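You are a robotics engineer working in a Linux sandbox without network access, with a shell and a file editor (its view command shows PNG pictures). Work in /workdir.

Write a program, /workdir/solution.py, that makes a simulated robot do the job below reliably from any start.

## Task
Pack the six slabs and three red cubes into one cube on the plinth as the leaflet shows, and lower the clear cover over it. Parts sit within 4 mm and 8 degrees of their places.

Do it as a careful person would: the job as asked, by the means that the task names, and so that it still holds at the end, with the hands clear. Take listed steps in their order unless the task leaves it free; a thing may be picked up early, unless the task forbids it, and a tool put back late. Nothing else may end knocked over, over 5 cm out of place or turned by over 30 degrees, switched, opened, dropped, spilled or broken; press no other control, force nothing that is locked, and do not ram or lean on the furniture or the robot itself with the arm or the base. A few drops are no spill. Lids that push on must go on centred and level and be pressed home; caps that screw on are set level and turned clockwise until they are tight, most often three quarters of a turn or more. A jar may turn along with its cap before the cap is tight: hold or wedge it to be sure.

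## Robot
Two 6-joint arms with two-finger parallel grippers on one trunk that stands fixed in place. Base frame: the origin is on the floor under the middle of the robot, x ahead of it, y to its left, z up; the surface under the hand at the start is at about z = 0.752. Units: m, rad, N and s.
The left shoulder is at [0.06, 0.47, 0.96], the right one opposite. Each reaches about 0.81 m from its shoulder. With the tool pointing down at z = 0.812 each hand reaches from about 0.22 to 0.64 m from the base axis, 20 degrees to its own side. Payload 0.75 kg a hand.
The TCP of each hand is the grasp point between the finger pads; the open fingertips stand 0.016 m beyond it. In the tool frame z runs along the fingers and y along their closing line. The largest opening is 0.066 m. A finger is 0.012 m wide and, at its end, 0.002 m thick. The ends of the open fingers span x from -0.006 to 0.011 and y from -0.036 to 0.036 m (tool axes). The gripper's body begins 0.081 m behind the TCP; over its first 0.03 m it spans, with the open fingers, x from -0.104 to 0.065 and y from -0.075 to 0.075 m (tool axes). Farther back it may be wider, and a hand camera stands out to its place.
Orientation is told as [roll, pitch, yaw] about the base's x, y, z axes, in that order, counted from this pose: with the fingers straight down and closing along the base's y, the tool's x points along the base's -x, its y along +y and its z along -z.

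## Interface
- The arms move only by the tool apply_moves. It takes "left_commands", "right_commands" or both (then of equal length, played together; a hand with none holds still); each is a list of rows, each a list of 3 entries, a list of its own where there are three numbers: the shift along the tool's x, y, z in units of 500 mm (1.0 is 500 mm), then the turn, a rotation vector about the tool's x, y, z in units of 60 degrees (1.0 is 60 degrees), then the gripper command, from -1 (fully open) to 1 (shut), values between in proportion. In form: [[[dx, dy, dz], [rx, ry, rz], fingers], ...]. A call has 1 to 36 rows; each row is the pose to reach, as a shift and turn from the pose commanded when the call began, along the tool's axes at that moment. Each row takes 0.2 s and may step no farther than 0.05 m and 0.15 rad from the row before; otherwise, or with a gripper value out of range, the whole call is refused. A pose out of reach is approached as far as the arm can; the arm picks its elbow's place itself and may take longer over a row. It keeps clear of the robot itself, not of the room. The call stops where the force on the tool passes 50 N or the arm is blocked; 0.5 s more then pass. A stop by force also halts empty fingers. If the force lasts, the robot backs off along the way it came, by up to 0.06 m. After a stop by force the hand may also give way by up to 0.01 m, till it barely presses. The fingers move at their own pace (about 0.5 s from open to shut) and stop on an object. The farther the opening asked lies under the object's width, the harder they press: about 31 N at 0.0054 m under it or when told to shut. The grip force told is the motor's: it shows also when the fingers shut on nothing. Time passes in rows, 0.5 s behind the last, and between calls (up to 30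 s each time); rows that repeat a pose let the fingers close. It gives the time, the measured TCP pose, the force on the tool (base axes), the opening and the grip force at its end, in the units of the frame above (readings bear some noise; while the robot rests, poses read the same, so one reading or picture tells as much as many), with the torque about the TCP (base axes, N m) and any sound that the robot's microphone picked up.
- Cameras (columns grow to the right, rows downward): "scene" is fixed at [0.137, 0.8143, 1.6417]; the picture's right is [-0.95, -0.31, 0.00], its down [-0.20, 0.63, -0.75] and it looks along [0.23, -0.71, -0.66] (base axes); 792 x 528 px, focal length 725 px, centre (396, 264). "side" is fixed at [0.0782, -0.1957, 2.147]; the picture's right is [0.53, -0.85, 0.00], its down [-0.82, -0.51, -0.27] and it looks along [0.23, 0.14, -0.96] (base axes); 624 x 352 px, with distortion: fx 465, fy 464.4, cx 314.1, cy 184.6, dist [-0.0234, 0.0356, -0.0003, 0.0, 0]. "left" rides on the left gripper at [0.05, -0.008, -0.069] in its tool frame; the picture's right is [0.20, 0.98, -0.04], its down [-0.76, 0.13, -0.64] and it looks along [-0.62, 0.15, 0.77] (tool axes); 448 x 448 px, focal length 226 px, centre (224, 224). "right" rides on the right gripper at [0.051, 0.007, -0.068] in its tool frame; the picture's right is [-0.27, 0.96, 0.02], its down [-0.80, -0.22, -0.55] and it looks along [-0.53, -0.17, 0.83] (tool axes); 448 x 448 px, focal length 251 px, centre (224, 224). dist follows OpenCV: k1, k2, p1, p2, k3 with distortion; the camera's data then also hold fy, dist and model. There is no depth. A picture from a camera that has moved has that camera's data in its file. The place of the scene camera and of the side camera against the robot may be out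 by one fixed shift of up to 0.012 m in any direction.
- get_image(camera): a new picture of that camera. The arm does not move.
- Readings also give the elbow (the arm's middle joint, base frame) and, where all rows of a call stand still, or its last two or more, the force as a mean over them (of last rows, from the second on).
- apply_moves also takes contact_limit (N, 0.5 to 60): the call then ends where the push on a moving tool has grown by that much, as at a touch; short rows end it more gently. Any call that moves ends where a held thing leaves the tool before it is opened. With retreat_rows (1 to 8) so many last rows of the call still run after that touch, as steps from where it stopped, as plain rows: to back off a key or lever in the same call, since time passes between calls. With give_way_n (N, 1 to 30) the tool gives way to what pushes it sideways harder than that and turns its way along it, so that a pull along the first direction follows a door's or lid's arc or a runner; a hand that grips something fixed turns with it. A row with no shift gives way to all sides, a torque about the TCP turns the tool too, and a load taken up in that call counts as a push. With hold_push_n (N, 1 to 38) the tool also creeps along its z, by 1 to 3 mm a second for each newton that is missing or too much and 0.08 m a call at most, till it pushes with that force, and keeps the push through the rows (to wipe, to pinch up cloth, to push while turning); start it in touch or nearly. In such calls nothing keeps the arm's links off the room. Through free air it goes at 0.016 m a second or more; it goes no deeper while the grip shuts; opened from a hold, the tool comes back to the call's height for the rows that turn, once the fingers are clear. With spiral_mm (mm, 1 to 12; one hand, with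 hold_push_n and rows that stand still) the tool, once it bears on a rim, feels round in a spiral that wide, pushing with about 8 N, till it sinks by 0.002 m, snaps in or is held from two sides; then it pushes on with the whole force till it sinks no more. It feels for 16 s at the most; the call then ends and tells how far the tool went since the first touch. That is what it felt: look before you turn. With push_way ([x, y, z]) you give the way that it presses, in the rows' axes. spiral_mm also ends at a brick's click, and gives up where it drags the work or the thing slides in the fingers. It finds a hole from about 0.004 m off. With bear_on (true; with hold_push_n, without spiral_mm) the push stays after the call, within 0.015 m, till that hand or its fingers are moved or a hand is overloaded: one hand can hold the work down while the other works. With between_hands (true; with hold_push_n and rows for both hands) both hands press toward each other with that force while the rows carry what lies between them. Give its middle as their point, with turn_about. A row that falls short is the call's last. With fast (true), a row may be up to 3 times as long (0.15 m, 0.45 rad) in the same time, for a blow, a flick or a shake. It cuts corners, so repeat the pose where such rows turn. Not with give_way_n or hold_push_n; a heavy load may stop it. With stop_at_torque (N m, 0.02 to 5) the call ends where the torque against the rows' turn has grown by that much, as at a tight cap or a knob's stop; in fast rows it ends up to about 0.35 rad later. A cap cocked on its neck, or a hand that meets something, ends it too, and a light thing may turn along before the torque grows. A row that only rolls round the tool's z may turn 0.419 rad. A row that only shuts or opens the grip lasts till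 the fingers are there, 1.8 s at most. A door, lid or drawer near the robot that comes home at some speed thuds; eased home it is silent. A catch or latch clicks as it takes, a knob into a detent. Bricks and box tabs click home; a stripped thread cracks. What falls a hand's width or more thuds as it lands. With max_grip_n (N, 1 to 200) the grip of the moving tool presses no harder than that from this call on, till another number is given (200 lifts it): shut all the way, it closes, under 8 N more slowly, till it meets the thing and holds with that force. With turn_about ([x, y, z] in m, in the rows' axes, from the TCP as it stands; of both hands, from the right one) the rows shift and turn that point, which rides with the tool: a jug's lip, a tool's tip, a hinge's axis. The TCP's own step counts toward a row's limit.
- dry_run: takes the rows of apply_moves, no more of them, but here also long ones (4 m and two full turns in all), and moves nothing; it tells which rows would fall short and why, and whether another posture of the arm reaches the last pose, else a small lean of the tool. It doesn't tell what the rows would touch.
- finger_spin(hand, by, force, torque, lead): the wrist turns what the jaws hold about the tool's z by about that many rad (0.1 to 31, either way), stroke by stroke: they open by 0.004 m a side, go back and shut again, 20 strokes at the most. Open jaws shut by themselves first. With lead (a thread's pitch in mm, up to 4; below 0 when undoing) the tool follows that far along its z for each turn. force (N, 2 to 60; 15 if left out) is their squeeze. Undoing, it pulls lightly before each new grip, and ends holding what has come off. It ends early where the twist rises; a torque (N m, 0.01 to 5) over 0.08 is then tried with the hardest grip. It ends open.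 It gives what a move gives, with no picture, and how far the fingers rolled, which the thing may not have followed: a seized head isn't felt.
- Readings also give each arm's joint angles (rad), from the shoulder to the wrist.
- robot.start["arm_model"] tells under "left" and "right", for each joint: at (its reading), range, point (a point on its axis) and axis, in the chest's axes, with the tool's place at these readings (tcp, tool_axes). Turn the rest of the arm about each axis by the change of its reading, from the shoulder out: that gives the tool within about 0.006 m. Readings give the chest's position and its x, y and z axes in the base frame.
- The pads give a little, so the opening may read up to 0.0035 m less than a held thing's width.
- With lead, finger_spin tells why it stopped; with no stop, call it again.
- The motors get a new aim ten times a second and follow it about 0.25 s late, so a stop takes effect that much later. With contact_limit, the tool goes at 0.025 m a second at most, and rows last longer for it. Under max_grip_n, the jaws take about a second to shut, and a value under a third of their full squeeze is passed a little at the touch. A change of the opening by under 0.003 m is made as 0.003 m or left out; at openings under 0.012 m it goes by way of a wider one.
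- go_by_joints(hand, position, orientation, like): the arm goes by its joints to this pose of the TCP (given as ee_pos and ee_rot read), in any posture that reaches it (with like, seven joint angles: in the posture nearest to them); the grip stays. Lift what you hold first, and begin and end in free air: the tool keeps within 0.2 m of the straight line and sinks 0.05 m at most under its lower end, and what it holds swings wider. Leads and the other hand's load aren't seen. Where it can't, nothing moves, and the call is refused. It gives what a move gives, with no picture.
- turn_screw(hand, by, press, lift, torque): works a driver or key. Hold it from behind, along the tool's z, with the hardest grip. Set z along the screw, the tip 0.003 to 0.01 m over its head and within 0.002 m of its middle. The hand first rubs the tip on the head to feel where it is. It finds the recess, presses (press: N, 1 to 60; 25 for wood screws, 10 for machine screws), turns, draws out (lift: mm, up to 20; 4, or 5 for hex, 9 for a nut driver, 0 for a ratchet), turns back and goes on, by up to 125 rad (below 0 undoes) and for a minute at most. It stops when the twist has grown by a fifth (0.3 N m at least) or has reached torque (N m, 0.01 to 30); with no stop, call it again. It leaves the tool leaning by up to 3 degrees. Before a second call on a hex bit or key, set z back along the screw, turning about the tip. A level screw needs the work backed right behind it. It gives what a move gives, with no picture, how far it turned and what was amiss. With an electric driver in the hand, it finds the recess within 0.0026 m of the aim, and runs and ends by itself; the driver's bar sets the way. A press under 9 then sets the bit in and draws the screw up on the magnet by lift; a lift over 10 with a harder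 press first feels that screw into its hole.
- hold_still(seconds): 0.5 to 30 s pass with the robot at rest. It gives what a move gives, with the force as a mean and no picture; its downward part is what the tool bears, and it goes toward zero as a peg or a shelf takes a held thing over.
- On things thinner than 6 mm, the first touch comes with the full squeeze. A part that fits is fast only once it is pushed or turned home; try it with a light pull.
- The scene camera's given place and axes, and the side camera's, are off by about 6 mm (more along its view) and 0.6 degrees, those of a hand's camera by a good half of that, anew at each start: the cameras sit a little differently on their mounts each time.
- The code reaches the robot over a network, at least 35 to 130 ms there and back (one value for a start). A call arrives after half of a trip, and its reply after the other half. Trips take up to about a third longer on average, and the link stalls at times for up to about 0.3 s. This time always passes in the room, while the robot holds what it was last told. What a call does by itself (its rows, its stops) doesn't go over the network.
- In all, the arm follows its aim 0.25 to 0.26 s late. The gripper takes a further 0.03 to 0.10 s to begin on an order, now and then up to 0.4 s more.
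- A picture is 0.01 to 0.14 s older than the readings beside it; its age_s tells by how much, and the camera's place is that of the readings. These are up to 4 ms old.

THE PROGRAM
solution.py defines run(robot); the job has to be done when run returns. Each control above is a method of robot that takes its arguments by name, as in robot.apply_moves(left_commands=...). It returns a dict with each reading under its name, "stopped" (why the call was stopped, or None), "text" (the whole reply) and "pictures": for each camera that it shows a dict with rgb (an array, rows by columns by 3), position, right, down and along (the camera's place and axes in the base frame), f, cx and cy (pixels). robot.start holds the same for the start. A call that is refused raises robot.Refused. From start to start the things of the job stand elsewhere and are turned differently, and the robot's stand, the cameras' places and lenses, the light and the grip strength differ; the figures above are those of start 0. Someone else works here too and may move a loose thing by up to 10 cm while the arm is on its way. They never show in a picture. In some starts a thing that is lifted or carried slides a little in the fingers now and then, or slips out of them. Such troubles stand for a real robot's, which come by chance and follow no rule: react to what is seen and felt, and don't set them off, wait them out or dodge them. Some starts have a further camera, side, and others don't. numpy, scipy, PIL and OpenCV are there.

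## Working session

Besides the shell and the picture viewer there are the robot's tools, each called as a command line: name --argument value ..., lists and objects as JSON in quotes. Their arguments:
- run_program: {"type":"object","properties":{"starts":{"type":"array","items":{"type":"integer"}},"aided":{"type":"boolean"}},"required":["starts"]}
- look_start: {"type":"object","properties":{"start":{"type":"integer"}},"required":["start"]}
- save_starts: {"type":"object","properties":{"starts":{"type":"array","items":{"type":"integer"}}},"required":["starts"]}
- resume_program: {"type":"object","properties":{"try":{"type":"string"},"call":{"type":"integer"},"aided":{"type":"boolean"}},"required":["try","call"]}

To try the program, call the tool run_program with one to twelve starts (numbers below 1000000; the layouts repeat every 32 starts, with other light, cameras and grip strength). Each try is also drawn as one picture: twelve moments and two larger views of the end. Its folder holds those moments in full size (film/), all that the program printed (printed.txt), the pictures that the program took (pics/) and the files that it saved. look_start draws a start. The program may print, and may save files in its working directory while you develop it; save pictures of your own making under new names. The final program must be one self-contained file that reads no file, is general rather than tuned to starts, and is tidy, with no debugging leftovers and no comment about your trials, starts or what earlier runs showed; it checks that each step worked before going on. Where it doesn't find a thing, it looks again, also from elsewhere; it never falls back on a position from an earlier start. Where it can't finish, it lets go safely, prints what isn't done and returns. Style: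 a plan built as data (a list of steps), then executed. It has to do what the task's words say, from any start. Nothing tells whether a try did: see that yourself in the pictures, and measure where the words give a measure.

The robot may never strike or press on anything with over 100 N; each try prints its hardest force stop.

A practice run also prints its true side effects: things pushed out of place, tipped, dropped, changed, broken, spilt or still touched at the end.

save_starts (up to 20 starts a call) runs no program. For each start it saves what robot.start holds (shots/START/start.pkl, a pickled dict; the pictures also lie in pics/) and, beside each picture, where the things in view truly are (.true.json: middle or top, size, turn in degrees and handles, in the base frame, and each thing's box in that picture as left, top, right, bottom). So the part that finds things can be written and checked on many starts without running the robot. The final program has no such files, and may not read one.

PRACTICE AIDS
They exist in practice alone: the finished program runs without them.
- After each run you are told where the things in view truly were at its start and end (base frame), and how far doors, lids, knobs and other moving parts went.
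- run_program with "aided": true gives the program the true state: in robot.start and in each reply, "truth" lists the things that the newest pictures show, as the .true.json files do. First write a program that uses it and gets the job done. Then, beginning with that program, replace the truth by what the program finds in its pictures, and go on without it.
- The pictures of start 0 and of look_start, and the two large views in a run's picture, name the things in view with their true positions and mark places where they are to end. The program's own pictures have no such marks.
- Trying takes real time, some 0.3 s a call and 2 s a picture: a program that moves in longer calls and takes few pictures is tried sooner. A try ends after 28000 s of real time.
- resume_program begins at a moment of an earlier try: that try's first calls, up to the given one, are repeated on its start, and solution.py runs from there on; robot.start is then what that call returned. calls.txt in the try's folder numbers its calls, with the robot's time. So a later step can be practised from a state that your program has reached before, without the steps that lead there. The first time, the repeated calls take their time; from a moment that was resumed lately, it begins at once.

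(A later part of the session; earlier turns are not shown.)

```bash
cd /workdir && wc -l src/*.py dev/*.py
```

```text
   180 src/a_geometry.py
   219 src/b_belief.py
   398 src/c_vision.py
   138 src/d_arm.py
   344 src/e_worker.py
   307 src/f_job.py
    15 dev/a_ctrl.py
    16 dev/a_read.py
     5 dev/ed.py
    37 dev/lib.py
    12 dev/show.py
    10 dev/sum.py
     3 dev/t1.py
    15 dev/t2.py
     7 dev/t3.py
    21 dev/t_rej.py
    25 dev/t_rep.py
    20 dev/t_stats.py
    12 dev/t_stats2.py
    42 dev/t_survey.py
    89 dev/tail.py
    27 dev/x_ctrl.py
  1942 total
```

```bash
cd /workdir && cat src/a_geometry.py src/b_belief.py
```

```text
"""Packs the block cube on its plinth as the leaflet shows and lowers the cover over it.

The hand cameras follow the edges of all things of the job, and one Kalman filter holds their
poses together with the errors of the arms. The plinth is drawn into easy reach of both hands,
packed step by step, pushed back and covered. Each step is looked at before the next begins.
"""
import itertools
from collections import namedtuple

import cv2
import numpy as np
from scipy.linalg import block_diag
from scipy.spatial.transform import Rotation

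MM = 0.001
DEG = np.pi / 180
X, Y, Z = np.eye(3)
FINGERS_DOWN = np.diag([-1.0, 1.0, -1.0])
inverse = np.linalg.inv
norm = np.linalg.norm


class Setback(Exception):
    """A move did not have the wanted result; the step may be tried again."""


# ---------------------------------------------------------------------------------- geometry

def rotation(vector):
    return cv2.Rodrigues(np.asarray(vector, float))[0]


def pose(position=(0, 0, 0), axes=np.eye(3)):
    matrix = np.eye(4)
    matrix[:3, :3], matrix[:3, 3] = axes, position
    return matrix


def carry(matrix, points):
    """Points given in a pose's own frame, in the frame that the pose is given in."""
    return np.asarray(points) @ matrix[:3, :3].T + matrix[:3, 3]


def moved(matrix, shift=(0, 0, 0), turn=(0, 0, 0)):
    """The pose shifted, and turned about its own origin."""
    return pose(matrix[:3, 3] + shift, rotation(turn) @ matrix[:3, :3])


def twist(start, end):
    """The shift and the turn, six numbers, that lead from one pose to another."""
    turn = Rotation.from_matrix(end[:3, :3] @ start[:3, :3].T).as_rotvec()
    return np.r_[end[:3, 3] - start[:3, 3], turn]


def unit(vectors):
    return vectors / np.maximum(norm(vectors, axis=-1, keepdims=True), 1e-12)


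def heading_of(vector):
    return np.arctan2(vector[1], vector[0])


def grid(*values):
    return np.stack(np.meshgrid(*values, indexing="ij"), -1).reshape(-1, len(values))


def box_distance(points, half):
    """Signed distance of points from a box about the origin."""
    beyond = np.abs(points) - half
    return norm(np.maximum(beyond, 0), axis=-1) + np.minimum(beyond.max(-1), 0)


# ------------------------------------------------------------------------------------ shapes
# The kit's proportions; its true size is one common factor, which is measured.

CELL = 24 * MM
PLAY = 0.2 * MM
PLINTH_HALF, PLINTH_HEIGHT = 55 * MM, 24 * MM
RECESS_HALF, RIM_HEIGHT = 36.4 * MM, 4 * MM
COVER_HALF, COVER_HEIGHT, COVER_TRIM = 41.6 * MM, 75.2 * MM, 4 * MM
KNOB_RADIUS, KNOB_TOP = 11.8 * MM, 101.2 * MM
BOARD_HALF, BOARD_BORDER = np.array([85, 98, 5.4]) * MM, 5 * MM
FINGERTIP, PAD_MIDDLE, PAD_HALF, WIDEST = 15.5 * MM, 3.7 * MM, 5 * MM, 66 * MM

LIGHT, DARK, RED, GREEN, BLUE, GOLD = CONTRAST_BITS = 1 << np.arange(6)
HUES = {"red": RED, "green": GREEN, "blue": BLUE, "cream": GOLD}

# An edge joins two faces, which leave it along "wing" and "other". "contrast" holds the ways in
# which its first face may stand out. A faint edge counts only while its second face, which is
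# "depth" wide, is seen broadly enough to part it from the next edge.
Edge = namedtuple("Edge", "start end wing other contrast bevel depth", defaults=(0, 1e3))
Shape = namedtuple("Shape", "edges solids half")


def shape(edges, solids, half):
    return Shape(Edge(*map(np.array, zip(*edges))), np.reshape(solids, (-1, 2, 3)), np.array(half))


def sides(half):
    """For each side of a rectangle: its outward direction and its two ends."""
    for out, along in ((X, Y), (Y, X), (-X, Y), (-Y, X)):
        yield out, (out - along) * half, (out + along) * half


def block_shape(colour, cells):
    half = np.array(cells) * CELL / 2 - PLAY * (X + Y)
    bright, up, bevel = HUES[colour] | LIGHT, half * Z, 0.5 * MM
    edges = []
    for out, a, b in sides(half):
        edges.append(Edge(a + up, b + up, -out, -Z, bright, bevel))
        edges.append(Edge(a - up, b - up, -out, Z, bright | DARK, bevel, 2 * half[2]))
    for corner in grid((-1, 1), (-1, 1), (0,)):
        edges.append(Edge(corner * half - up, corner * half + up, -corner * X, -corner * Y,
                          bright | DARK, bevel))
    return shape(edges, [(np.zeros(3), half)], half)


def plinth_shape():
    half = np.array([PLINTH_HALF, PLINTH_HALF, PLINTH_HEIGHT / 2])
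    top, floor, bevel = half * Z, (half[2] - RIM_HEIGHT) * Z, 0.7 * MM
    edges, solids = [], [(-RIM_HEIGHT / 2 * Z, half - RIM_HEIGHT / 2 * Z)]
    for (out, a, b), (_, c, d) in zip(sides(PLINTH_HALF), sides(RECESS_HALF)):
        edges.append(Edge(a + top, b + top, -out, -Z, LIGHT, bevel))
        edges.append(Edge(c + top, d + top, out, -Z, LIGHT | DARK | RED | GREEN, bevel))
        solids.append(((a + top + d + floor) / 2, np.abs(a + top - d - floor) / 2))
    return shape(edges, solids, half)


def board_shape():
    top, edges = BOARD_HALF * Z, []
    for (out, a, b), (_, c, d) in zip(sides(BOARD_HALF), sides(BOARD_HALF - BOARD_BORDER)):
        edges.append(Edge(a + top, b + top, -out, -Z, LIGHT, 0.7 * MM))
        edges.append(Edge(c + top, d + top, out, out, LIGHT))
    return shape(edges, [(np.zeros(3), BOARD_HALF)], BOARD_HALF)


def cover_shape():
    """The gold trim round the top; only the knob hides anything."""
    half = np.array([COVER_HALF, COVER_HALF, COVER_HEIGHT / 2])
    top, edges = half * Z, []
    for (out, a, b), (_, c, d) in zip(sides(COVER_HALF), sides(COVER_HALF - COVER_TRIM)):
        edges.append(Edge(a + top, b + top, -out, -Z, GOLD | LIGHT))
        edges.append(Edge(c + top, d + top, out, out, GOLD | LIGHT))
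    knob = np.array([KNOB_RADIUS, KNOB_RADIUS, (KNOB_TOP - COVER_HEIGHT) / 2])
    return shape(edges, [(top + knob * Z, knob)], half)


def finger_shape(opening):
    """The straight edges near the fingertips, in the tool's frame."""
    ends = np.array([(-0.9, 0, 16), (-14.8, 3.75, -24), (0, 0, 15.1), (8, 0, 15.1),
                     (8.8, 1, 16), (14.4, 13.5, -12)]) * MM
    edges = []
    for side in (-1, 1):
        a, b, c, d, e, f = ends * (1, side, 1) + (side * opening / 2 - 0.5 * MM) * Y
        edges += [Edge(a, b, X, X, DARK), Edge(c, d, -Z, -Z, DARK), Edge(e, f, -X, -X, DARK)]
    return shape(edges, [], np.zeros(3))


def finger_points(opening, side, depths):
    """Points on the surface of one finger, at these distances behind its tip."""
    across, out, depth = grid((-1, -0.5, 0, 0.5, 1), (0, 1), depths).T
    half_width = PAD_HALF + np.where(across > 0, 0.22, 0.35) * depth
    thickness = 1.5 * MM + 0.45 * depth
    return np.c_[PAD_MIDDLE + across * half_width, side * (opening / 2 + out * thickness),
                 FINGERTIP - depth]


STANDING, LYING = (2, 1, 2), (2, 2, 1)
FORMS = {"board": [board_shape()], "plinth": [plinth_shape()], "cover": [cover_shape()],
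         "red": [block_shape("red", (1, 1, 1))],
         "green": [block_shape("green", STANDING), block_shape("green", LYING)],
         "blue": [block_shape("blue", STANDING), block_shape("blue", LYING)],
         "cream": [block_shape("cream", LYING), block_shape("cream", STANDING)]}
KIT = {"blue": 2, "green": 2, "plinth": 1, "cover": 1, "cream": 2, "red": 3, "board": 2}
FLAT = ("board", "plinth")
TABLE_GUESS = 0.752
ROBOT_PLATE = np.array([(0, 0, 0.7), (0.17, 0.7, 0.136)])
WORK_AREA = np.array([(0.2, -0.5), (0.72, 0.55)])


# ------------------------------------------------------------------------------------ belief

def spread(across, up, tilt, turn):
    """The covariance of a pose, from deviations in mm and degrees."""
    return np.diag([across * MM, across * MM, up * MM, tilt * DEG, tilt * DEG, turn * DEG]) ** 2


# How a thing may move: in any way, flat on what bears it, or hardly at all.
LOOSE, LEVEL, WEDGED = spread(1, 0.7, 1, 1.5), spread(1, 0.02, 0.02, 0.8), spread(0.1, 0.02, 0.02, 0.1)


def screw_map(frame):
    """Takes a shift and turn in a frame's axes to a twist about the base's origin."""
    axes = frame[:3, :3]
    return np.block([[axes, np.cross(frame[:3, 3], axes.T).T], [0 * axes, axes]])


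class Belief:
    """A Kalman filter over the errors of all uncertain values and frames."""

    def __init__(self):
        self.items, self.cov = [], np.zeros((0, 0))

    def add(self, item, cov):
        start = len(self.cov)
        self.items.append(item)
        self.cov = block_diag(self.cov, cov)
        return slice(start, len(self.cov))

    def state(self):
        return [item.value for item in self.items], self.cov.copy()

    def restore(self, state):
        self.cov = state[1].copy()
        for item, value in zip(self.items, state[0]):
            item.value = value

    def correct(self, change):
        for item in self.items:
            item.correct(change[item.span])

    def solve(self, rows, misses, weights):
        """The change that these measurements ask for, and the covariance after them."""
        weighted = rows.T * weights
        cov = np.linalg.solve(np.eye(len(self.cov)) + self.cov @ (weighted @ rows), self.cov)
        return cov @ (weighted @ misses), (cov + cov.T) / 2


class Value:
    def __init__(self, belief, value, cov):
        self.belief, self.value = belief, value
        self.span = belief.add(self, cov)

    def correct(self, change):
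        self.value = self.value + change

    def rows(self):
        return np.eye(len(self.belief.cov))[self.span]

    def cov(self):
        return self.belief.cov[self.span, self.span]

    def widened(self, cov):
        """A covariance of this value as one of the whole state."""
        return self.rows().T @ cov @ self.rows()

    def loosen(self, cov):
        self.belief.cov += self.widened(cov)

    def reset(self, value, cov, memory=0.0):
        """Begins anew at this value; "memory" is the share of the old error that stays."""
        self.value = value
        self.belief.cov[self.span] *= memory
        self.belief.cov[:, self.span] *= memory
        self.loosen(cov)

    def pin(self, indices, misses, deviations):
        """Takes in that some entries are known to be off by these amounts."""
        change, self.belief.cov = self.belief.solve(
            self.rows()[indices], np.array(misses), np.array(deviations) ** -2.0)
        self.belief.correct(change)


class Frame(Value):
    """An uncertain pose within a parent frame."""

    def __init__(self, belief, parent, value, cov):
        super().__init__(belief, value, cov)
        self.parent = parent

    def correct(self, change):
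        self.value = moved(self.value, change[:3], change[3:])

    def ground(self):
        return self.parent.place() if self.parent else np.eye(4)

    def place(self):
        return self.ground() @ self.value

    def lever(self):
        return screw_map(self.ground() @ pose(self.value[:3, 3]))

    def motion(self):
        """How the frame moves with each entry of the filter's state."""
        return self.lever() @ self.rows() + (self.parent.motion() if self.parent else 0)

    def attach(self, parent):
        """From now on the frame moves with this parent."""
        relative = self.motion() - parent.motion()
        self.value, self.parent = inverse(parent.place()) @ self.place(), parent
        step = np.eye(len(self.belief.cov))
        step[self.span] = np.linalg.solve(self.lever(), relative)
        self.belief.cov = step @ self.belief.cov @ step.T


class Body(Frame):
    """A thing of the job. Its frame lies in its middle."""

    def __init__(self, kind, parent, form, size):
        super().__init__(parent.belief, parent, np.eye(4), np.zeros((6, 6)))
        self.kind, self.shape, self.size = kind, form, size
        self.known, self.seen_from, self.missed = False, [], 0
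        self.freedom = self.full_freedom = LEVEL if kind in FLAT else LOOSE

    def half(self):
        return self.shape.half * self.size.value

    def wander(self, amount):
        """The covariance of a move by about so many mm and degrees."""
        return amount ** 2 * self.freedom

    def upright(self, form):
        """Names the axes anew after the body was turned over into this shape."""
        turn = max(fitting_turns(self, form), key=lambda turn: self.place()[2, :3] @ turn[2])
        self.value, self.shape = self.value @ pose(axes=turn.T), form

    def corners(self):
        return grid((-1, 1), (-1, 1), (-1, 1)) * self.half()


class Linkage(Value):
    """An arm's six joints; the uncertain value is what their readings are off by."""

    JOINTS = [0, 1, 3, 4, 5, 6]

    def __init__(self, belief, start, side):
        super().__init__(belief, np.zeros(6), np.diag([0.6, 0.7, 1.0, 1.5, 2.0, 2.5]) ** 2 * DEG ** 2)
        model = start["arm_model"][side]
        chest = pose(start["chest position"], np.transpose(start["chest axes"]))
        self.zero, self.limits, points, axes = (
            np.array(model[name])[self.JOINTS] for name in ("at", "range", "point", "axis"))
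        self.points, self.axes = carry(chest, points), unit(axes @ chest[:3, :3].T)
        self.tcp = chest @ pose(model["tcp"], Rotation.from_matrix(model["tool_axes"]).as_matrix().T)
        self.angles = self.zero

    def forward(self, angles):
        """The tool's pose, and each joint's twist about the base's origin."""
        link, points, axes = np.eye(4), [], []
        for point, axis, turn in zip(self.points, self.axes, angles - self.zero):
            points.append(carry(link, point))
            axes.append(link[:3, :3] @ axis)
            turned = rotation(axis * turn)
            link = link @ pose(point - turned @ point, turned)
        return link @ self.tcp, np.c_[np.cross(points, axes), axes].T

    def backward(self, goal, angles):
        """The angles near the given ones that bring the tool to the goal, or None."""
        for _ in range(25):
            tool, screws = self.forward(angles)
            miss = twist(tool, goal)
            if norm(miss) < 1e-6:
                return angles
            step = np.linalg.solve(screws, screw_map(pose(tool[:3, 3])) @ miss)
            angles = angles + step * min(1, 0.5 / np.abs(step).max())
        return None

    def place(self):
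        return self.forward(self.angles + self.value)[0]

    def motion(self):
        return self.forward(self.angles + self.value)[1] @ self.rows()


class Hand:
    """What is known of one hand: where its tool and its camera are and how wide it is open."""

    SLACK = spread(1.2, 1.2, 0.5, 0.4)
    JITTER = spread(0.35, 0.35, 0.12, 0.12)

    def __init__(self, belief, start, side):
        self.side = side
        self.linkage = Linkage(belief, start, side)
        self.tool = Frame(belief, self.linkage, np.eye(4), self.SLACK)
        self.bracket = inverse(self.told(start)) @ camera_pose(start["pictures"][side])
        self.camera = Frame(belief, self.tool, self.bracket, spread(2.5, 2.5, 0.25, 0.25))
        self.opening = start[side + "_grip_width"]
        self.fingers = Body("fingers", self.tool, None, Value(belief, np.ones(3), np.zeros((3, 3))))

    def told(self, reading):
        """The tool's pose as a reading tells it."""
        axes = Rotation.from_euler("xyz", reading[self.side + "_ee_rot"]).as_matrix()
        return pose(reading[self.side + "_ee_pos"], axes @ FINGERS_DOWN)

    def follow(self, told, near=None):
        """Takes in a new told pose. The farther the arm went, the more its slack has changed."""
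        angles = self.linkage.backward(told, self.linkage.angles if near is None else near)
        travel = norm((angles - self.linkage.angles) * (5, 5, 4, 2, 2, 1.2))
        memory = np.exp(-travel)
        slack = memory * twist(np.eye(4), self.tool.value)
        self.tool.reset(moved(np.eye(4), slack[:3], slack[3:]),
                        (1 - memory ** 2) * self.SLACK + min(1, 0.1 + 30 * travel) * self.JITTER, memory)
        self.linkage.angles = angles


def camera_pose(picture):
    axes = np.transpose([picture["right"], picture["down"], picture["along"]])
    return pose(picture["position"], Rotation.from_matrix(axes).as_matrix())
```

```bash
cd /workdir && cat src/c_vision.py
```

```text
# ------------------------------------------------------------------------------------ vision

# For each contrast bit, the mix of the logarithms of red, green and blue that shows it.
MIXES = np.float32([(0.2, 0.2, 0.2), (-0.2, -0.2, -0.2), (1, -0.9, 0), (-0.6, 1.1, -0.4),
                    (-0.6, 0.1, 0.6), (0, 0.7, -0.6)])
HALF_SURE = 0.025
DIRECTIONS = 12
SIGHT = 0.35
SLIP = np.diag([0.7 * MM, 0.1 * MM, 0.7 * MM, 0.2 * DEG, 1.2 * DEG, 0.2 * DEG]) ** 2

# Limits of hue (degrees), saturation and brightness for the upper face of each kind of thing.
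COLOURS = {"red": ((-20, 0.27, 0.42), (20, 1, 1)), "green": ((70, 0.13, 0.3), (160, 1, 1)),
           "blue": ((190, 0.17, 0.4), (232, 1, 1)), "cream": ((10, 0, 0.55), (100, 0.5, 1)),
           "plinth": ((5, 0.3, 0.27), (45, 0.8, 1)), "cover": ((5, 0.3, 0.45), (45, 0.85, 1)),
           "board": ((225, 0.08, 0.12), (340, 0.6, 0.8))}

# What a new find must reach: the share of its edges in sight, the share of those that the picture
# bears out, the number of such edges, and the share of its upper face that has its colour.
PROOF = {"board": (0.5, 0.8, 8, 0.45), "plinth": (0.75, 0.8, 6, 0.6), "cover": (0.7, 0.8, 6, 0.8),
         "block": (0.8, 0.87, 4, 0.8)}

Samples = namedtuple("Samples", "points normals contrast owner edge")
Match = namedtuple("Match", "share found edges")
UNSEEN = Match(0, 0, 0)


def edge_sight(form, size, eyes):
    """For eyes in a shape's frame and each edge: if it shows, its normal, its shift by the bevel.

    The normal stands on the plane through the eye and the edge, toward the edge's first face.
    """
    edges = form.edges
    along = unit(edges.end - edges.start)
    rays = (edges.start + edges.end) / 2 * size - eyes[..., None, :]
    normals = unit(np.cross(along, rays))
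    first, second = (normals * edges.wing).sum(-1), (normals * edges.other).sum(-1)
    outline = first * second > 0
    crease = ((rays * (edges.wing + edges.other)).sum(-1) > 0) & (along[:, 2] == 0)
    shows = (outline | crease) & (abs(second) * edges.depth > 0.018 * norm(rays, axis=-1))
    outer = np.where((abs(first) < abs(second))[..., None], edges.wing, edges.other)
    offsets = np.where(outline[..., None], outer, (edges.wing + edges.other) / 2)
    return shows, normals * np.sign(first)[..., None], offsets * edges.bevel[:, None]


class View:
    """One picture of a hand camera."""

    def __init__(self, picture, hand):
        self.hand, self.camera = hand, hand.camera
        self.focal, self.centre = picture["f"], np.array([picture["cx"], picture["cy"]]) - 0.5
        self.colours = cv2.GaussianBlur(np.float32(picture["rgb"]), (0, 0), 0.7)
        self.logs = np.log(self.colours + 20)
        self.hsv = cv2.cvtColor(cv2.GaussianBlur(self.colours / 255, (0, 0), 1), cv2.COLOR_RGB2HSV)
        self.hsv[..., 0] = (self.hsv[..., 0] + 20) % 360 - 20
        slopes = np.array([[cv2.Sobel(self.logs @ mix, -1, *order) / 8 for order in ((1, 0), (0, 1))]
                           for mix in MIXES])
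        steepness = norm(slopes, axis=1, keepdims=True)
        self.slopes = slopes * steepness / (steepness ** 2 + HALF_SURE ** 2)
        self.maps = {}
        fingers = [carry(hand.tool.place(), finger_points(hand.opening, side, (0, 0.065)))
                   for side in (-1, 1)]
        self.free = 1 - self.paint(fingers, 5)

    def eye(self):
        return self.camera.place()[:3, 3]

    def project(self, points):
        local = carry(inverse(self.camera.place()), points)
        return local[..., :2] * self.focal / np.maximum(local[..., 2:], 0.005) + self.centre

    def land(self, pixels, height):
        """Where the rays through pixels meet a level plane; flat and long rays are left out."""
        rays = np.c_[pixels - self.centre, np.full(len(pixels), self.focal)]
        rays = unit(rays) @ self.camera.place()[:3, :3].T
        drop = self.eye()[2] - height
        rays = rays[-rays[:, 2] > max(0.55, drop / SIGHT)]
        return self.eye() - rays * drop / rays[:, 2:]

    def paint(self, hulls, margin):
        """A mask of the convex hulls of these sets of points."""
        mask = np.zeros(self.logs.shape[:2], np.float32)
        for points in hulls:
            cv2.fillConvexPoly(mask, cv2.convexHull(np.int32(self.project(points).round())), 1)
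        return cv2.dilate(mask, np.ones((2 * margin + 1,) * 2))

    def coloured(self, kind):
        low, high = COLOURS[kind]
        return np.float32(cv2.inRange(self.hsv, np.float32(low), np.float32(high) + 0.01) > 0) * self.free

    @staticmethod
    def read(image, pixels):
        """The image's values at an array of places; 0 outside."""
        places = np.float32(pixels).reshape(-1, 2)
        padded = np.resize(places, (len(places) // 1024 + 1, 1024, 2))
        values = cv2.remap(image, padded, None, cv2.INTER_LINEAR).reshape((-1,) + image.shape[2:])
        return values[:len(places)].reshape(pixels.shape[:-1] + image.shape[2:])

    def edge_map(self, contrast, direction, blur):
        """How much each pixel's neighbourhood looks like an edge of this kind."""
        if (contrast, direction) not in self.maps:
            angle = np.float32(2 * np.pi * direction / DIRECTIONS)
            rise = np.max([slope[0] * np.cos(angle) + slope[1] * np.sin(angle)
                           for slope, bit in zip(self.slopes, CONTRAST_BITS) if contrast & bit], 0)
            rise = np.square(np.square(np.maximum(rise, 0)))
            self.maps[contrast, direction] = rise if contrast == DARK else rise * self.free
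        if (contrast, direction, blur) not in self.maps:
            self.maps[contrast, direction, blur] = cv2.GaussianBlur(self.maps[contrast, direction], (0, 0), blur)
        return self.maps[contrast, direction, blur]

    def likeness(self, points, normals, contrast, blur):
        """For each edge, how well the picture agrees with it at each of its points."""
        across = normals @ self.camera.place()[:3, :2]
        turns = np.arctan2(across[:, 1], across[:, 0]) / (2 * np.pi)
        keys = contrast * DIRECTIONS + np.int32(np.round(turns * DIRECTIONS)) % DIRECTIONS
        pixels, scores = self.project(points), np.zeros(points.shape[:2])
        for key in np.unique(keys):
            scores[keys == key] = self.read(self.edge_map(*divmod(key, DIRECTIONS), blur), pixels[keys == key])
        return scores

    def measure(self, samples, reach):
        """For each sample: how many pixels off its edge lies, how sure that is, pixels per metre."""
        camera = self.camera.place()
        across = samples.normals @ camera[:3, :2]
        gain = self.focal / norm(across, axis=1) / carry(inverse(camera), samples.points)[:, 2]
        across = unit(across)[:, None]
        steps = np.arange(-reach - 1, reach + 1.1, 0.5)
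        line = self.project(samples.points)[:, None] + across * steps[:, None]
        along = across[..., ::-1] * (1, -1)
        profile = np.mean([self.read(self.colours, line + along * k) for k in (-1.5, 0, 1.5)], 0)
        rise = np.log((profile[:, 3:-1] + 20) / (profile[:, 1:-3] + 20))
        rise = np.maximum(rise @ MIXES.T * (samples.contrast[:, None, None] & CONTRAST_BITS > 0), 0).max(2)
        steep = norm(profile[:, 2:] - profile[:, :-2], axis=2)
        before, peak, after = steep[:, :-2], steep[:, 1:-1], steep[:, 2:]
        rise = rise * ((peak >= before) & (peak > after) & (peak > 2))
        places = steps[2:-2] + 0.25 * (after - before) / np.maximum(2 * peak - before - after, 1e-3)
        best = np.arange(len(rise)), (rise * np.exp(-(steps[2:-2] / reach) ** 2)).argmax(1)
        sure = rise[best] ** 4 / (rise[best] ** 4 + HALF_SURE ** 4)
        return np.clip(places[best], -reach, reach), sure, gain


class Scene:
    """The things of the job, as the hand cameras have seen them."""

    def __init__(self, belief):
        self.belief, self.random = belief, np.random.default_rng(0)
        self.sought = None
        self.table = Frame(belief, None, pose(TABLE_GUESS * Z), spread(0, 8, 0, 0))
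        self.size = Value(belief, np.ones(3), np.full((3, 3), 0.04 ** 2))
        board_size = Value(belief, np.ones(3), np.diag([0.05, 0.05, 0]) ** 2)
        self.bodies = [Body(kind, self.table, FORMS[kind][0], board_size if kind == "board" else self.size)
                       for kind, count in KIT.items() for _ in range(count)]
        self.plinth, self.cover = (body for body in self.bodies if body.kind in ("plinth", "cover"))

    def known(self, *kinds):
        return [body for body in self.bodies if body.known and (body.kind in kinds or not kinds)]

    def sample(self, view, bodies):
        """Points on the edges of these bodies that nothing hides, and each body's share in sight."""
        eye, parts = view.eye(), []
        for owner, body in enumerate(bodies):
            place, size, edges = body.place(), body.size.value, body.shape.edges
            shows, normals, offsets = edge_sight(body.shape, size, carry(inverse(place), eye))
            starts, ends = (carry(place, points * size + offsets) for points in edges[:2])
            lengths = norm(unit(starts - eye) - unit(ends - eye), axis=1) * view.focal
            counts = np.minimum(np.int32(lengths / 4), 30) * shows
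            edge = np.repeat(np.arange(len(counts)), counts)
            part = (np.arange(len(edge)) - (np.cumsum(counts) - counts)[edge] + 1) / (counts[edge] + 1)
            parts.append((starts[edge] + (ends - starts)[edge] * part[:, None], normals[edge] @ place[:3, :3].T,
                          edges.contrast[edge], np.full(len(edge), owner), 100 * owner + edge))
        points, normals, contrast, owner, edge = map(np.concatenate, zip(*parts))
        pixels = view.project(points)
        shown = (abs(pixels - view.centre) < view.centre - 6).all(1)
        shown &= (contrast == DARK) | (view.read(view.free, pixels) > 0.99) & ~self.hidden(eye, points, bodies, owner)
        total = np.maximum(np.bincount(owner, minlength=len(bodies)), 1)
        return (Samples(*(column[shown] for column in (points, normals, contrast, owner, edge))),
                np.bincount(owner[shown], minlength=len(bodies)) / total)

    def hidden(self, eye, points, bodies, owner):
        """Which of the points lie behind a solid, or show only just past another body."""
        hidden, lengths = np.zeros(len(points), bool), norm(points - eye, axis=1)
        for index, body in enumerate(bodies + [other for other in self.known() if other not in bodies]):
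            inward = inverse(body.place())
            origin, rays = carry(inward, eye), (points - eye) @ inward[:3, :3].T + 1e-12
            for (middle, half), (growth, ahead) in itertools.product(body.shape.solids * body.size.value, ((-0.8, 1.5), (1, 7))):
                near, far = ((middle - origin + sign * np.sign(rays) * (half + growth * MM)) / rays for sign in (-1, 1))
                behind = (near.max(1) < np.minimum(far.min(1), 1 - ahead * MM / lengths)) & (far.min(1) > 0)
                hidden |= behind & ((owner != index) | (growth < 0))
        return hidden

    def leverage(self, view, bodies, samples):
        """How each sample moves against the camera with each entry of the filter's state."""
        slopes, camera = np.zeros(samples.points.shape + (len(self.belief.cov),)), view.camera.motion()
        for owner, body in enumerate(bodies):
            own, place, motion = samples.owner == owner, body.place(), body.motion() - camera
            points = samples.points[own]
            growth = place[:3, :3] * (carry(inverse(place), points) / body.size.value)[:, None]
            slopes[own] = (motion[:3] + np.cross(points[:, None], np.eye(3)) @ motion[3:]
                           + growth @ body.size.rows())
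        return slopes

    def align(self, view, bodies, cov):
        """Moves the belief, within a covariance, to where the bodies' edges suit the picture best.

        Random trials are drawn along the directions that show most, then narrowed to the best.
        """
        change, (variances, axes) = np.zeros(len(cov)), np.linalg.eigh(cov)
        basis = axes * np.sqrt(np.maximum(variances, 0))
        for _ in range(9):
            samples = self.sample(view, bodies)[0]
            samples = Samples(*(column[::len(column) // 300 + 1] for column in samples))
            if len(samples.points) < 10:
                break
            slopes = self.leverage(view, bodies, samples)
            gain = view.focal / norm(samples.points - view.eye(), axis=1) / np.sqrt(len(slopes))
            _, sizes, modes = np.linalg.svd(np.einsum("n,ni,nij->nj", gain, samples.normals, slopes) @ basis, False)
            if norm(sizes) < 0.8:
                break
            basis = basis @ modes[:9].T
            trials = self.random.standard_normal((9, 700))
            points = samples.points[:, None] + (slopes @ basis @ trials).transpose(0, 2, 1)
            blur = 6 if norm(sizes) > 7 else 3 if norm(sizes) > 2.5 else 1.2
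            scores = view.likeness(points, samples.normals, samples.contrast, blur).sum(0)
            best = trials[:, np.argsort(-scores)[:25]]
            self.belief.correct(basis @ best.mean(1))
            change += basis @ best.mean(1)
            basis = basis @ np.linalg.cholesky(np.cov(best) + 0.1 * np.eye(9))
        return change

    def match(self, view, bodies, cov=None):
        """Fits the belief to the bodies' edges in a view and tells how well each was found."""
        before = self.belief.state()
        change = self.align(view, bodies, before[1] if cov is None else cov)
        for reach in (5, 4, 3, 2.5, 2.5):
            samples, shares = self.sample(view, bodies)
            if len(samples.points) < 8:
                self.belief.restore(before)
                return [UNSEEN] * len(bodies)
            misses, sure, gain = view.measure(samples, reach)
            rows = np.einsum("n,ni,nij->nj", gain, samples.normals, self.leverage(view, bodies, samples))
            left = misses
            for _ in range(3):
                weights = sure / (1 + (2.5 * left / reach) ** 2) ** 2 / (0.4 + 0.1 * np.bincount(samples.edge)[samples.edge])
                target, after = self.belief.solve(rows, misses + rows @ change, weights)
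                left = misses - rows @ (target - change)
            self.belief.correct(target - change)
            change = target
        self.belief.cov = after
        hits, matches = sure * (abs(left) < 1.5), []
        for owner, share in enumerate(shares):
            own = samples.owner == owner
            edges = sum(hits[samples.edge == edge].mean() > 0.5 for edge in set(samples.edge[own]))
            matches.append(Match(share, hits[own].mean(), edges) if own.sum() >= 8 else UNSEEN)
        return matches

    @staticmethod
    def top_pixels(view, body, places, count):
        """For each pose of a body, a grid of pixels on its upper face; for the cover, on its knob."""
        middle, half = body.shape.solids[0] * (0.7, 0.7, 1) if body.kind == "cover" else (0, body.shape.half)
        probes = (grid(*[np.linspace(-0.65, 0.65, count)] * 2, (1,)) * half + middle) * body.size.value
        return view.project(probes @ places[:, :3, :3].transpose(0, 2, 1) + places[:, None, :3, 3])

    def plausible(self, view, body):
        """Whether a body's upper face has its colour, and a block's is plain and borne by something."""
        pixels, = self.top_pixels(view, body, body.place()[None], 9)
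        lowest = carry(body.place(), body.corners())[:, 2].min() - self.table.place()[2, 3]
        trace("plausible", body, view.read(view.coloured(body.kind), pixels).mean(), np.ptp(view.read(view.logs, pixels), axis=0).max(), lowest)
        return (view.read(view.coloured(body.kind), pixels).mean() >= PROOF.get(body.kind, PROOF["block"])[3]
                and (body.kind not in HUES or np.ptp(view.read(view.logs, pixels), axis=0).max() < 0.42)
                and (-8 * MM < lowest < 24 * MM or self.over_plinth(body.place()[:2, 3])))

    def over_plinth(self, spots):
        return self.plinth.known & (norm(spots - self.plinth.place()[:2, 3], axis=-1) < 0.08)

    def guesses(self, view, body):
        """Likely shapes and poses of a body in a view, from its colour and its edges."""
        taken = view.paint([carry(other.place(), other.corners()) for other in self.known()
                            if other.kind == body.kind or other.kind not in ("board", "cover", "plinth")], 0)
        mask = cv2.erode(view.coloured(body.kind) * (1 - taken), np.ones((5, 5)))
        pixels, size, found = np.argwhere(mask[::2, ::2])[:, ::-1] * 2.0, body.size.value, []
        levels = [0] if body.kind in FLAT else np.array([9, 23, 45, 68]) * MM
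        stances = list(itertools.product(FORMS[body.kind], levels))
        for form, level in stances if body.kind == self.sought else stances[:1]:
            body.shape, foot = form, self.table.place()[2, 3] + level
            step = 2.5 * MM + form.half.max() / 30
            spots = view.land(pixels, foot + (form.solids.sum(1)[:, 2].max() + form.half[2]) * size[2])[:, :2]
            spots = spots[((spots > WORK_AREA[0]) & (spots < WORK_AREA[1])).all(1) & (self.over_plinth(spots) | (level == levels[0]))]
            spots = np.unique(np.round(spots / step), axis=0) * step
            if not len(spots):
                continue
            span = 90 if form.half[0] == form.half[1] else 180
            yaws = heading_of(body.place()[:3, 0]) + np.arange(-span / 2 * DEG, span / 2 * DEG, 1.2 * step / form.half.max())
            places = np.tile([pose((foot + form.half[2] * size[2]) * Z, rotation(yaw * Z)) for yaw in yaws], (len(spots), 1, 1))
            places[:, :2, 3] = np.repeat(spots, len(yaws), 0)
            fills = view.read(view.coloured(body.kind), self.top_pixels(view, body, places, 4)).mean(1)
            keep = np.argsort(-fills)[:8000]
            places, fills, turns = places[keep], fills[keep], yaws[keep % len(yaws)]
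            back = places[:, :3, :3].transpose(0, 2, 1)
            shows, normals, _ = edge_sight(form, size, (back @ (view.eye() - places[:, :3, 3])[..., None])[..., 0])
            index, edge = np.nonzero(shows)
            points = np.linspace(form.edges.start, form.edges.end, 9, axis=1)[:, 1::2] * size
            likeness = view.likeness(points[edge] @ back[index] + places[index, None, :3, 3], (normals @ back)[shows],
                                     form.edges.contrast[edge], 6 if body.kind == "board" else 3)
            scores = np.bincount(index, likeness.sum(1)) * fills
            for _ in range(5):
                best = scores.argmax()
                found.append((scores[best], form, places[best]))
                near = norm(places[:, :3, 3] - places[best, :3, 3], axis=1) < 0.5 * form.half.max()
                scores[near & (np.cos((turns - turns[best]) * 360 / span) > 0.5)] = 0
        found = [guess[1:] for guess in sorted(found, key=lambda guess: -guess[0]) if guess[0] > 0]
        return found[:14 if body.kind == self.sought else 6]

    def find(self, view, body):
        """Looks for a body whose place is not known. Of a mere glimpse, the place is kept as a hint."""
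        body.attach(self.table)
        body.freedom, flat = body.full_freedom, body.kind in FLAT
        before, hint, results = self.belief.state(), body.value, []
        for body.shape, place in self.guesses(view, body):
            body.reset(inverse(self.table.place()) @ place, spread(100, 0.6, 0.1, 60) if flat else spread(100, 6, 6, 60))
            near = spread(5, 0.1, 0.1, 3) if flat else spread(2, 3, 6, 6)
            match, = self.match(view, [body], body.widened(near) + body.size.widened(body.size.cov()))
            trace("find", view, body, match)
            if np.all(np.array(match) >= PROOF.get(body.kind, PROOF["block"])[:3]):
                if self.plausible(view, body):
                    results.append((match, body.shape, self.belief.state()))
            elif match.found > 0.95 and match.share > 0.4:
                hint = pose(body.value[:3, 3], hint[:3, :3])
            self.belief.restore(before)
        if not results:
            body.value = hint
            return None
        match, body.shape, state = max(results, key=lambda result: result[0].found + 0.3 * result[0].share)
        self.belief.restore(state)
        body.known, body.seen_from, body.missed = True, [], 0
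        return match

    def track(self, view):
        """Follows all known bodies in a view, looks for the others, and returns those seen."""
        for body in self.known():
            body.loosen(SLIP if body.parent is view.hand.tool else body.wander(0.1))
        before, seen = self.belief.state(), dict.fromkeys(self.known())
        while seen:
            matches = self.match(view, list(seen))
            trace("track", view, seen, matches)
            seen = {body: match for body, match in zip(seen, matches) if match.found > 0.55}
            if len(seen) == sum(match.share > 0 for match in matches):
                break
            self.belief.restore(before)
        for body in sorted(self.known(), key=lambda body: (body.parent is not view.hand.tool, -body.half()[0])):
            if match := self.regain(view, body, seen.get(body, UNSEEN).found):
                seen[body] = match
        for kind in KIT:
            for body in self.bodies:
                if body.kind == kind and not body.known:
                    if not (match := self.find(view, body)):
                        break
                    seen[body] = match
        for body, match in seen.items():
            if match.share > 0.4 and match.found > 0.72:
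                body.missed = 0
                if all(norm(eye - view.eye()) > 0.025 for eye in body.seen_from):
                    body.seen_from.append(view.eye())
        return seen

    def regain(self, view, body, found):
        """Looks round about for a body in plain sight of whose edges too small a share was found."""
        tool, sight = view.hand.tool, view.eye() - body.place()[:3, 3]
        held, busy = body.parent is tool, any(other.parent is tool for other in self.bodies)
        if found > (0.9 if held else 0.75) or body.parent is self.plinth and (busy or not self.plinth.known or self.plinth.missed):
            return None
        share = self.sample(view, [body])[1][0]
        if not held and (share < 0.3 or norm(sight) > SIGHT or unit(sight)[2] < 0.55):
            return None
        before, results = self.belief.state(), []
        for amount in (3, 7):
            body.loosen(4 * amount ** 2 * SLIP if held else body.wander(amount))
            results.append((*self.match(view, [body]), self.belief.state()))
            self.belief.restore(before)
        match, state = results[int(results[1][0].found > results[0][0].found + 0.05)]
        trace("again", view, body, match, found)
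        if match.found > max(0.72, found + 0.08) and match.edges >= 3:
            self.belief.restore(state)
            return match
        body.missed += not found and share > 0.6
        return None

    def clearance(self, points, ignore=()):
        """How far points are from the nearest known body; the least over the last axis."""
        least = box_distance(points - ROBOT_PLATE[0], ROBOT_PLATE[1])
        for body in self.known():
            if body not in ignore:
                local = carry(inverse(body.place()), points)
                for middle, half in body.shape.solids * body.size.value:
                    least = np.minimum(least, box_distance(local - middle, half))
                if body.kind == "cover":
                    least = np.minimum(least, box_distance(local, body.half()))
        return least.min(-1)
```

```bash
cd /workdir && cat src/d_arm.py
```

```text
# -------------------------------------------------------------------------------------- arms

class Arm(Hand):
    """Moves a hand to true poses, allowing for the friction and the sag of its joints."""

    # How far each joint rests from its command after turning backward and forward (rad); for the
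    # shoulder, per metre that the wrist stands out.
    LAG = np.array([(1.5, 90, 15, 3.3, 3.5, 3.5), (-2, 11, -1, -2.1, -4.5, -3.2)]) * 1e-3

    def __init__(self, robot, belief, side):
        super().__init__(belief, robot.start, side)
        self.robot, self.sign = robot, 1 if side == "left" else -1
        self.command, self.forward = self.linkage.angles, np.ones(6, int)
        self.grip, self.rest = -1.0, pose((0.3, 0.43 * self.sign, TABLE_GUESS + 0.24), FINGERS_DOWN)
        self.shoulder, elbow, wrist = self.linkage.points[[1, 2, 4]]
        self.length = norm(elbow - self.shoulder) + norm(wrist - elbow)
        self.wrist = carry(inverse(self.linkage.tcp), wrist)

    def stretch(self, goal):
        """How much of the arm's length a pose takes."""
        return norm(carry(goal, self.wrist) - self.shoulder) / self.length

    def drawn_in(self, goal):
        """The pose, shifted level toward the shoulder if that is needed to reach it."""
        arm = carry(goal, self.wrist) - self.shoulder
        allowed = np.sqrt((0.99 * self.length) ** 2 - arm[2] ** 2)
        return moved(goal, arm * (X + Y) * min(0, allowed / norm(arm[:2]) - 1))

    def solve(self, goal, near=None):
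        """The joint readings at which the tool truly has this pose, or None."""
        linkage = self.linkage
        if near is None:
            near = linkage.zero.copy()
            a, b = (carry(tool, self.wrist) - self.shoulder for tool in (linkage.tcp, goal))
            near[0] += (np.arctan2(b[1], b[0]) - np.arctan2(a[1], a[0])) * linkage.axes[0, 2]
            rest = inverse(linkage.forward(near)[0]) @ goal
            roll = np.arctan2(rest[1, 0] - rest[0, 1], rest[0, 0] + rest[1, 1])
            near[5] = (near[5] + roll * (linkage.axes[5] @ linkage.tcp[:3, 2]) + np.pi) % (2 * np.pi) - np.pi
        angles = linkage.backward(goal @ inverse(self.tool.value), near + linkage.value)
        return None if angles is None else angles - linkage.value

    def reaches(self, goal):
        angles = self.solve(goal) if self.stretch(goal) < 0.98 else None
        return angles is not None and all(abs(angles - self.linkage.limits.mean(1)) < np.ptp(self.linkage.limits, axis=1) / 2 - 0.2)

    def hull(self, opening):
        """Points on the fingers, the gripper's body and the camera, in the tool's frame."""
        depths = np.r_[0:24:3, 24:96:8] * MM
        body = grid(np.linspace(-104, 65, 12), np.linspace(-75, 75, 11), (-81,)) * MM
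        camera = carry(self.bracket, grid((-20, 0, 20), (-20, 0, 20), (-20, 2)) * MM)
        return np.vstack([finger_points(opening, -1, depths), finger_points(opening, 1, depths), body, camera])

    def take(self, reading):
        self.opening = reading[self.side + "_grip_width"]
        self.follow(self.told(reading), np.array(reading[self.side + "_joint angles"])[Linkage.JOINTS])
        return reading["stopped"]

    def go_by_joints(self, told):
        """Goes to a pose as the readings tell it. After this the command is known exactly."""
        rolls = Rotation.from_matrix(told[:3, :3] @ FINGERS_DOWN).as_euler("xyz")
        self.take(self.robot.go_by_joints(hand=self.side, position=told[:3, 3].tolist(), orientation=rolls.tolist()))
        self.command = self.linkage.backward(told, self.linkage.angles)

    def loads(self, angles):
        arm = carry(self.linkage.forward(angles)[0], self.wrist) - self.shoulder
        return np.array([1, norm(arm[:2]), 1, 1, 1, 1])

    def send(self, commands, **options):
        """Plays joint commands, one to a row."""
        for first in range(0, len(commands), 21):
            part, back = commands[first:first + 21], inverse(self.linkage.forward(self.command)[0])
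            steps = [twist(np.eye(4), back @ self.linkage.forward(angles)[0]) for angles in part]
            rows = [[(step[:3] / 0.5).tolist(), (step[3:] / (60 * DEG)).tolist(), self.grip] for step in steps]
            stopped = self.take(self.robot.apply_moves(**{self.side + "_commands": rows}, **options))
            self.command = part[-1]
            trace("sent", self)
            if stopped:
                trace("stopped", stopped)
                self.go_by_joints(self.linkage.forward(self.linkage.angles - self.LAG.mean(0) * self.loads(self.linkage.angles))[0])
                raise Setback(f"the {self.side} arm was stopped: {stopped}")

    def run(self, path):
        """Leads the joints along a path. Where one turns back, its friction is taken up first."""
        commands, last = [self.command], self.linkage.angles
        for angles in path:
            forward = np.where(abs(angles - last) > 3e-4, angles > last, self.forward)
            lags = self.LAG[forward, range(6)] * self.loads(angles)
            for aim in [last - lags] * any(forward[1:3] != self.forward[1:3]) + [angles - lags]:
                step = twist(*(self.linkage.forward(end)[0] for end in (commands[-1], aim)))
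                rows = int(max(norm(step[:3]) / 0.045, norm(step[3:]) / 0.14)) + 1
                commands += list(np.linspace(commands[-1], aim, rows + 1)[1:])
            self.forward, last = forward, angles
        trace("aim", self, "run", last)
        self.send(commands[1:])

    def trim(self, point, shift):
        """Shifts a point of the tool a little sideways or down, by the joints that slip most evenly."""
        screws = self.linkage.forward(self.linkage.angles)[1]
        slopes, ease = screws[:3] + np.cross(screws[3:].T, point).T, np.array([0.7, 0, 0, 0.5, 1, 0])
        turns = np.eye(6)[1] * shift[2] / slopes[2, 1] * (shift[2] < -0.8 * MM)
        turns += ease * (np.linalg.pinv(slopes[:2] * ease) @ (shift - slopes @ turns)[:2])
        forward = np.where(abs(turns) > 8e-4, turns > 0, self.forward)
        play = (self.LAG[self.forward, range(6)] - self.LAG[forward, range(6)]) * self.loads(self.linkage.angles)
        self.forward = forward
        trace("aim", self, "trim", self.linkage.angles + turns)
        self.send([self.command + 0.8 * (turns + play)])

    def sink(self, depth):
        """Lets the shoulder down, so that the hand comes to bear lightly on what is under it."""
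        turn = np.eye(6)[1] * depth / self.loads(self.linkage.angles)[1]
        self.send([self.command + turn / 2, self.command + turn])

    def line(self, goal, start, step):
        """Joint angles along the straight way from a posture to a pose."""
        end = self.solve(goal)
        if end is None:
            raise Setback(f"the {self.side} arm does not reach there")
        a, b = (self.linkage.forward(angles)[0] for angles in (start, end))
        turn = max(norm(twist(a, b)[3:]), abs(end[5] - start[5]) - abs(end[0] - start[0]))
        path = []
        for share in np.linspace(0, 1, int(max(norm(b[:3, 3] - a[:3, 3]) / step, turn / 0.12)) + 2)[1:]:
            near = start + share * (end - start)
            between = pose(a[:3, 3] + share * (b - a)[:3, 3], self.linkage.forward(near)[0][:3, :3])
            angles = self.linkage.backward(between, near) if self.stretch(between) < 0.99 else None
            path.append(near if angles is None else angles)
        return path

    def move(self, *goals, step=25 * MM):
        path = [self.linkage.angles]
        for goal in goals:
            path += self.line(self.drawn_in(goal), path[-1], step)
        self.run(path[1:])

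    def set_opening(self, opening, **options):
        self.grip = float(np.clip(1 - 2 * opening / WIDEST, -1, 1))
        self.send([self.command] * 2, **options)
```

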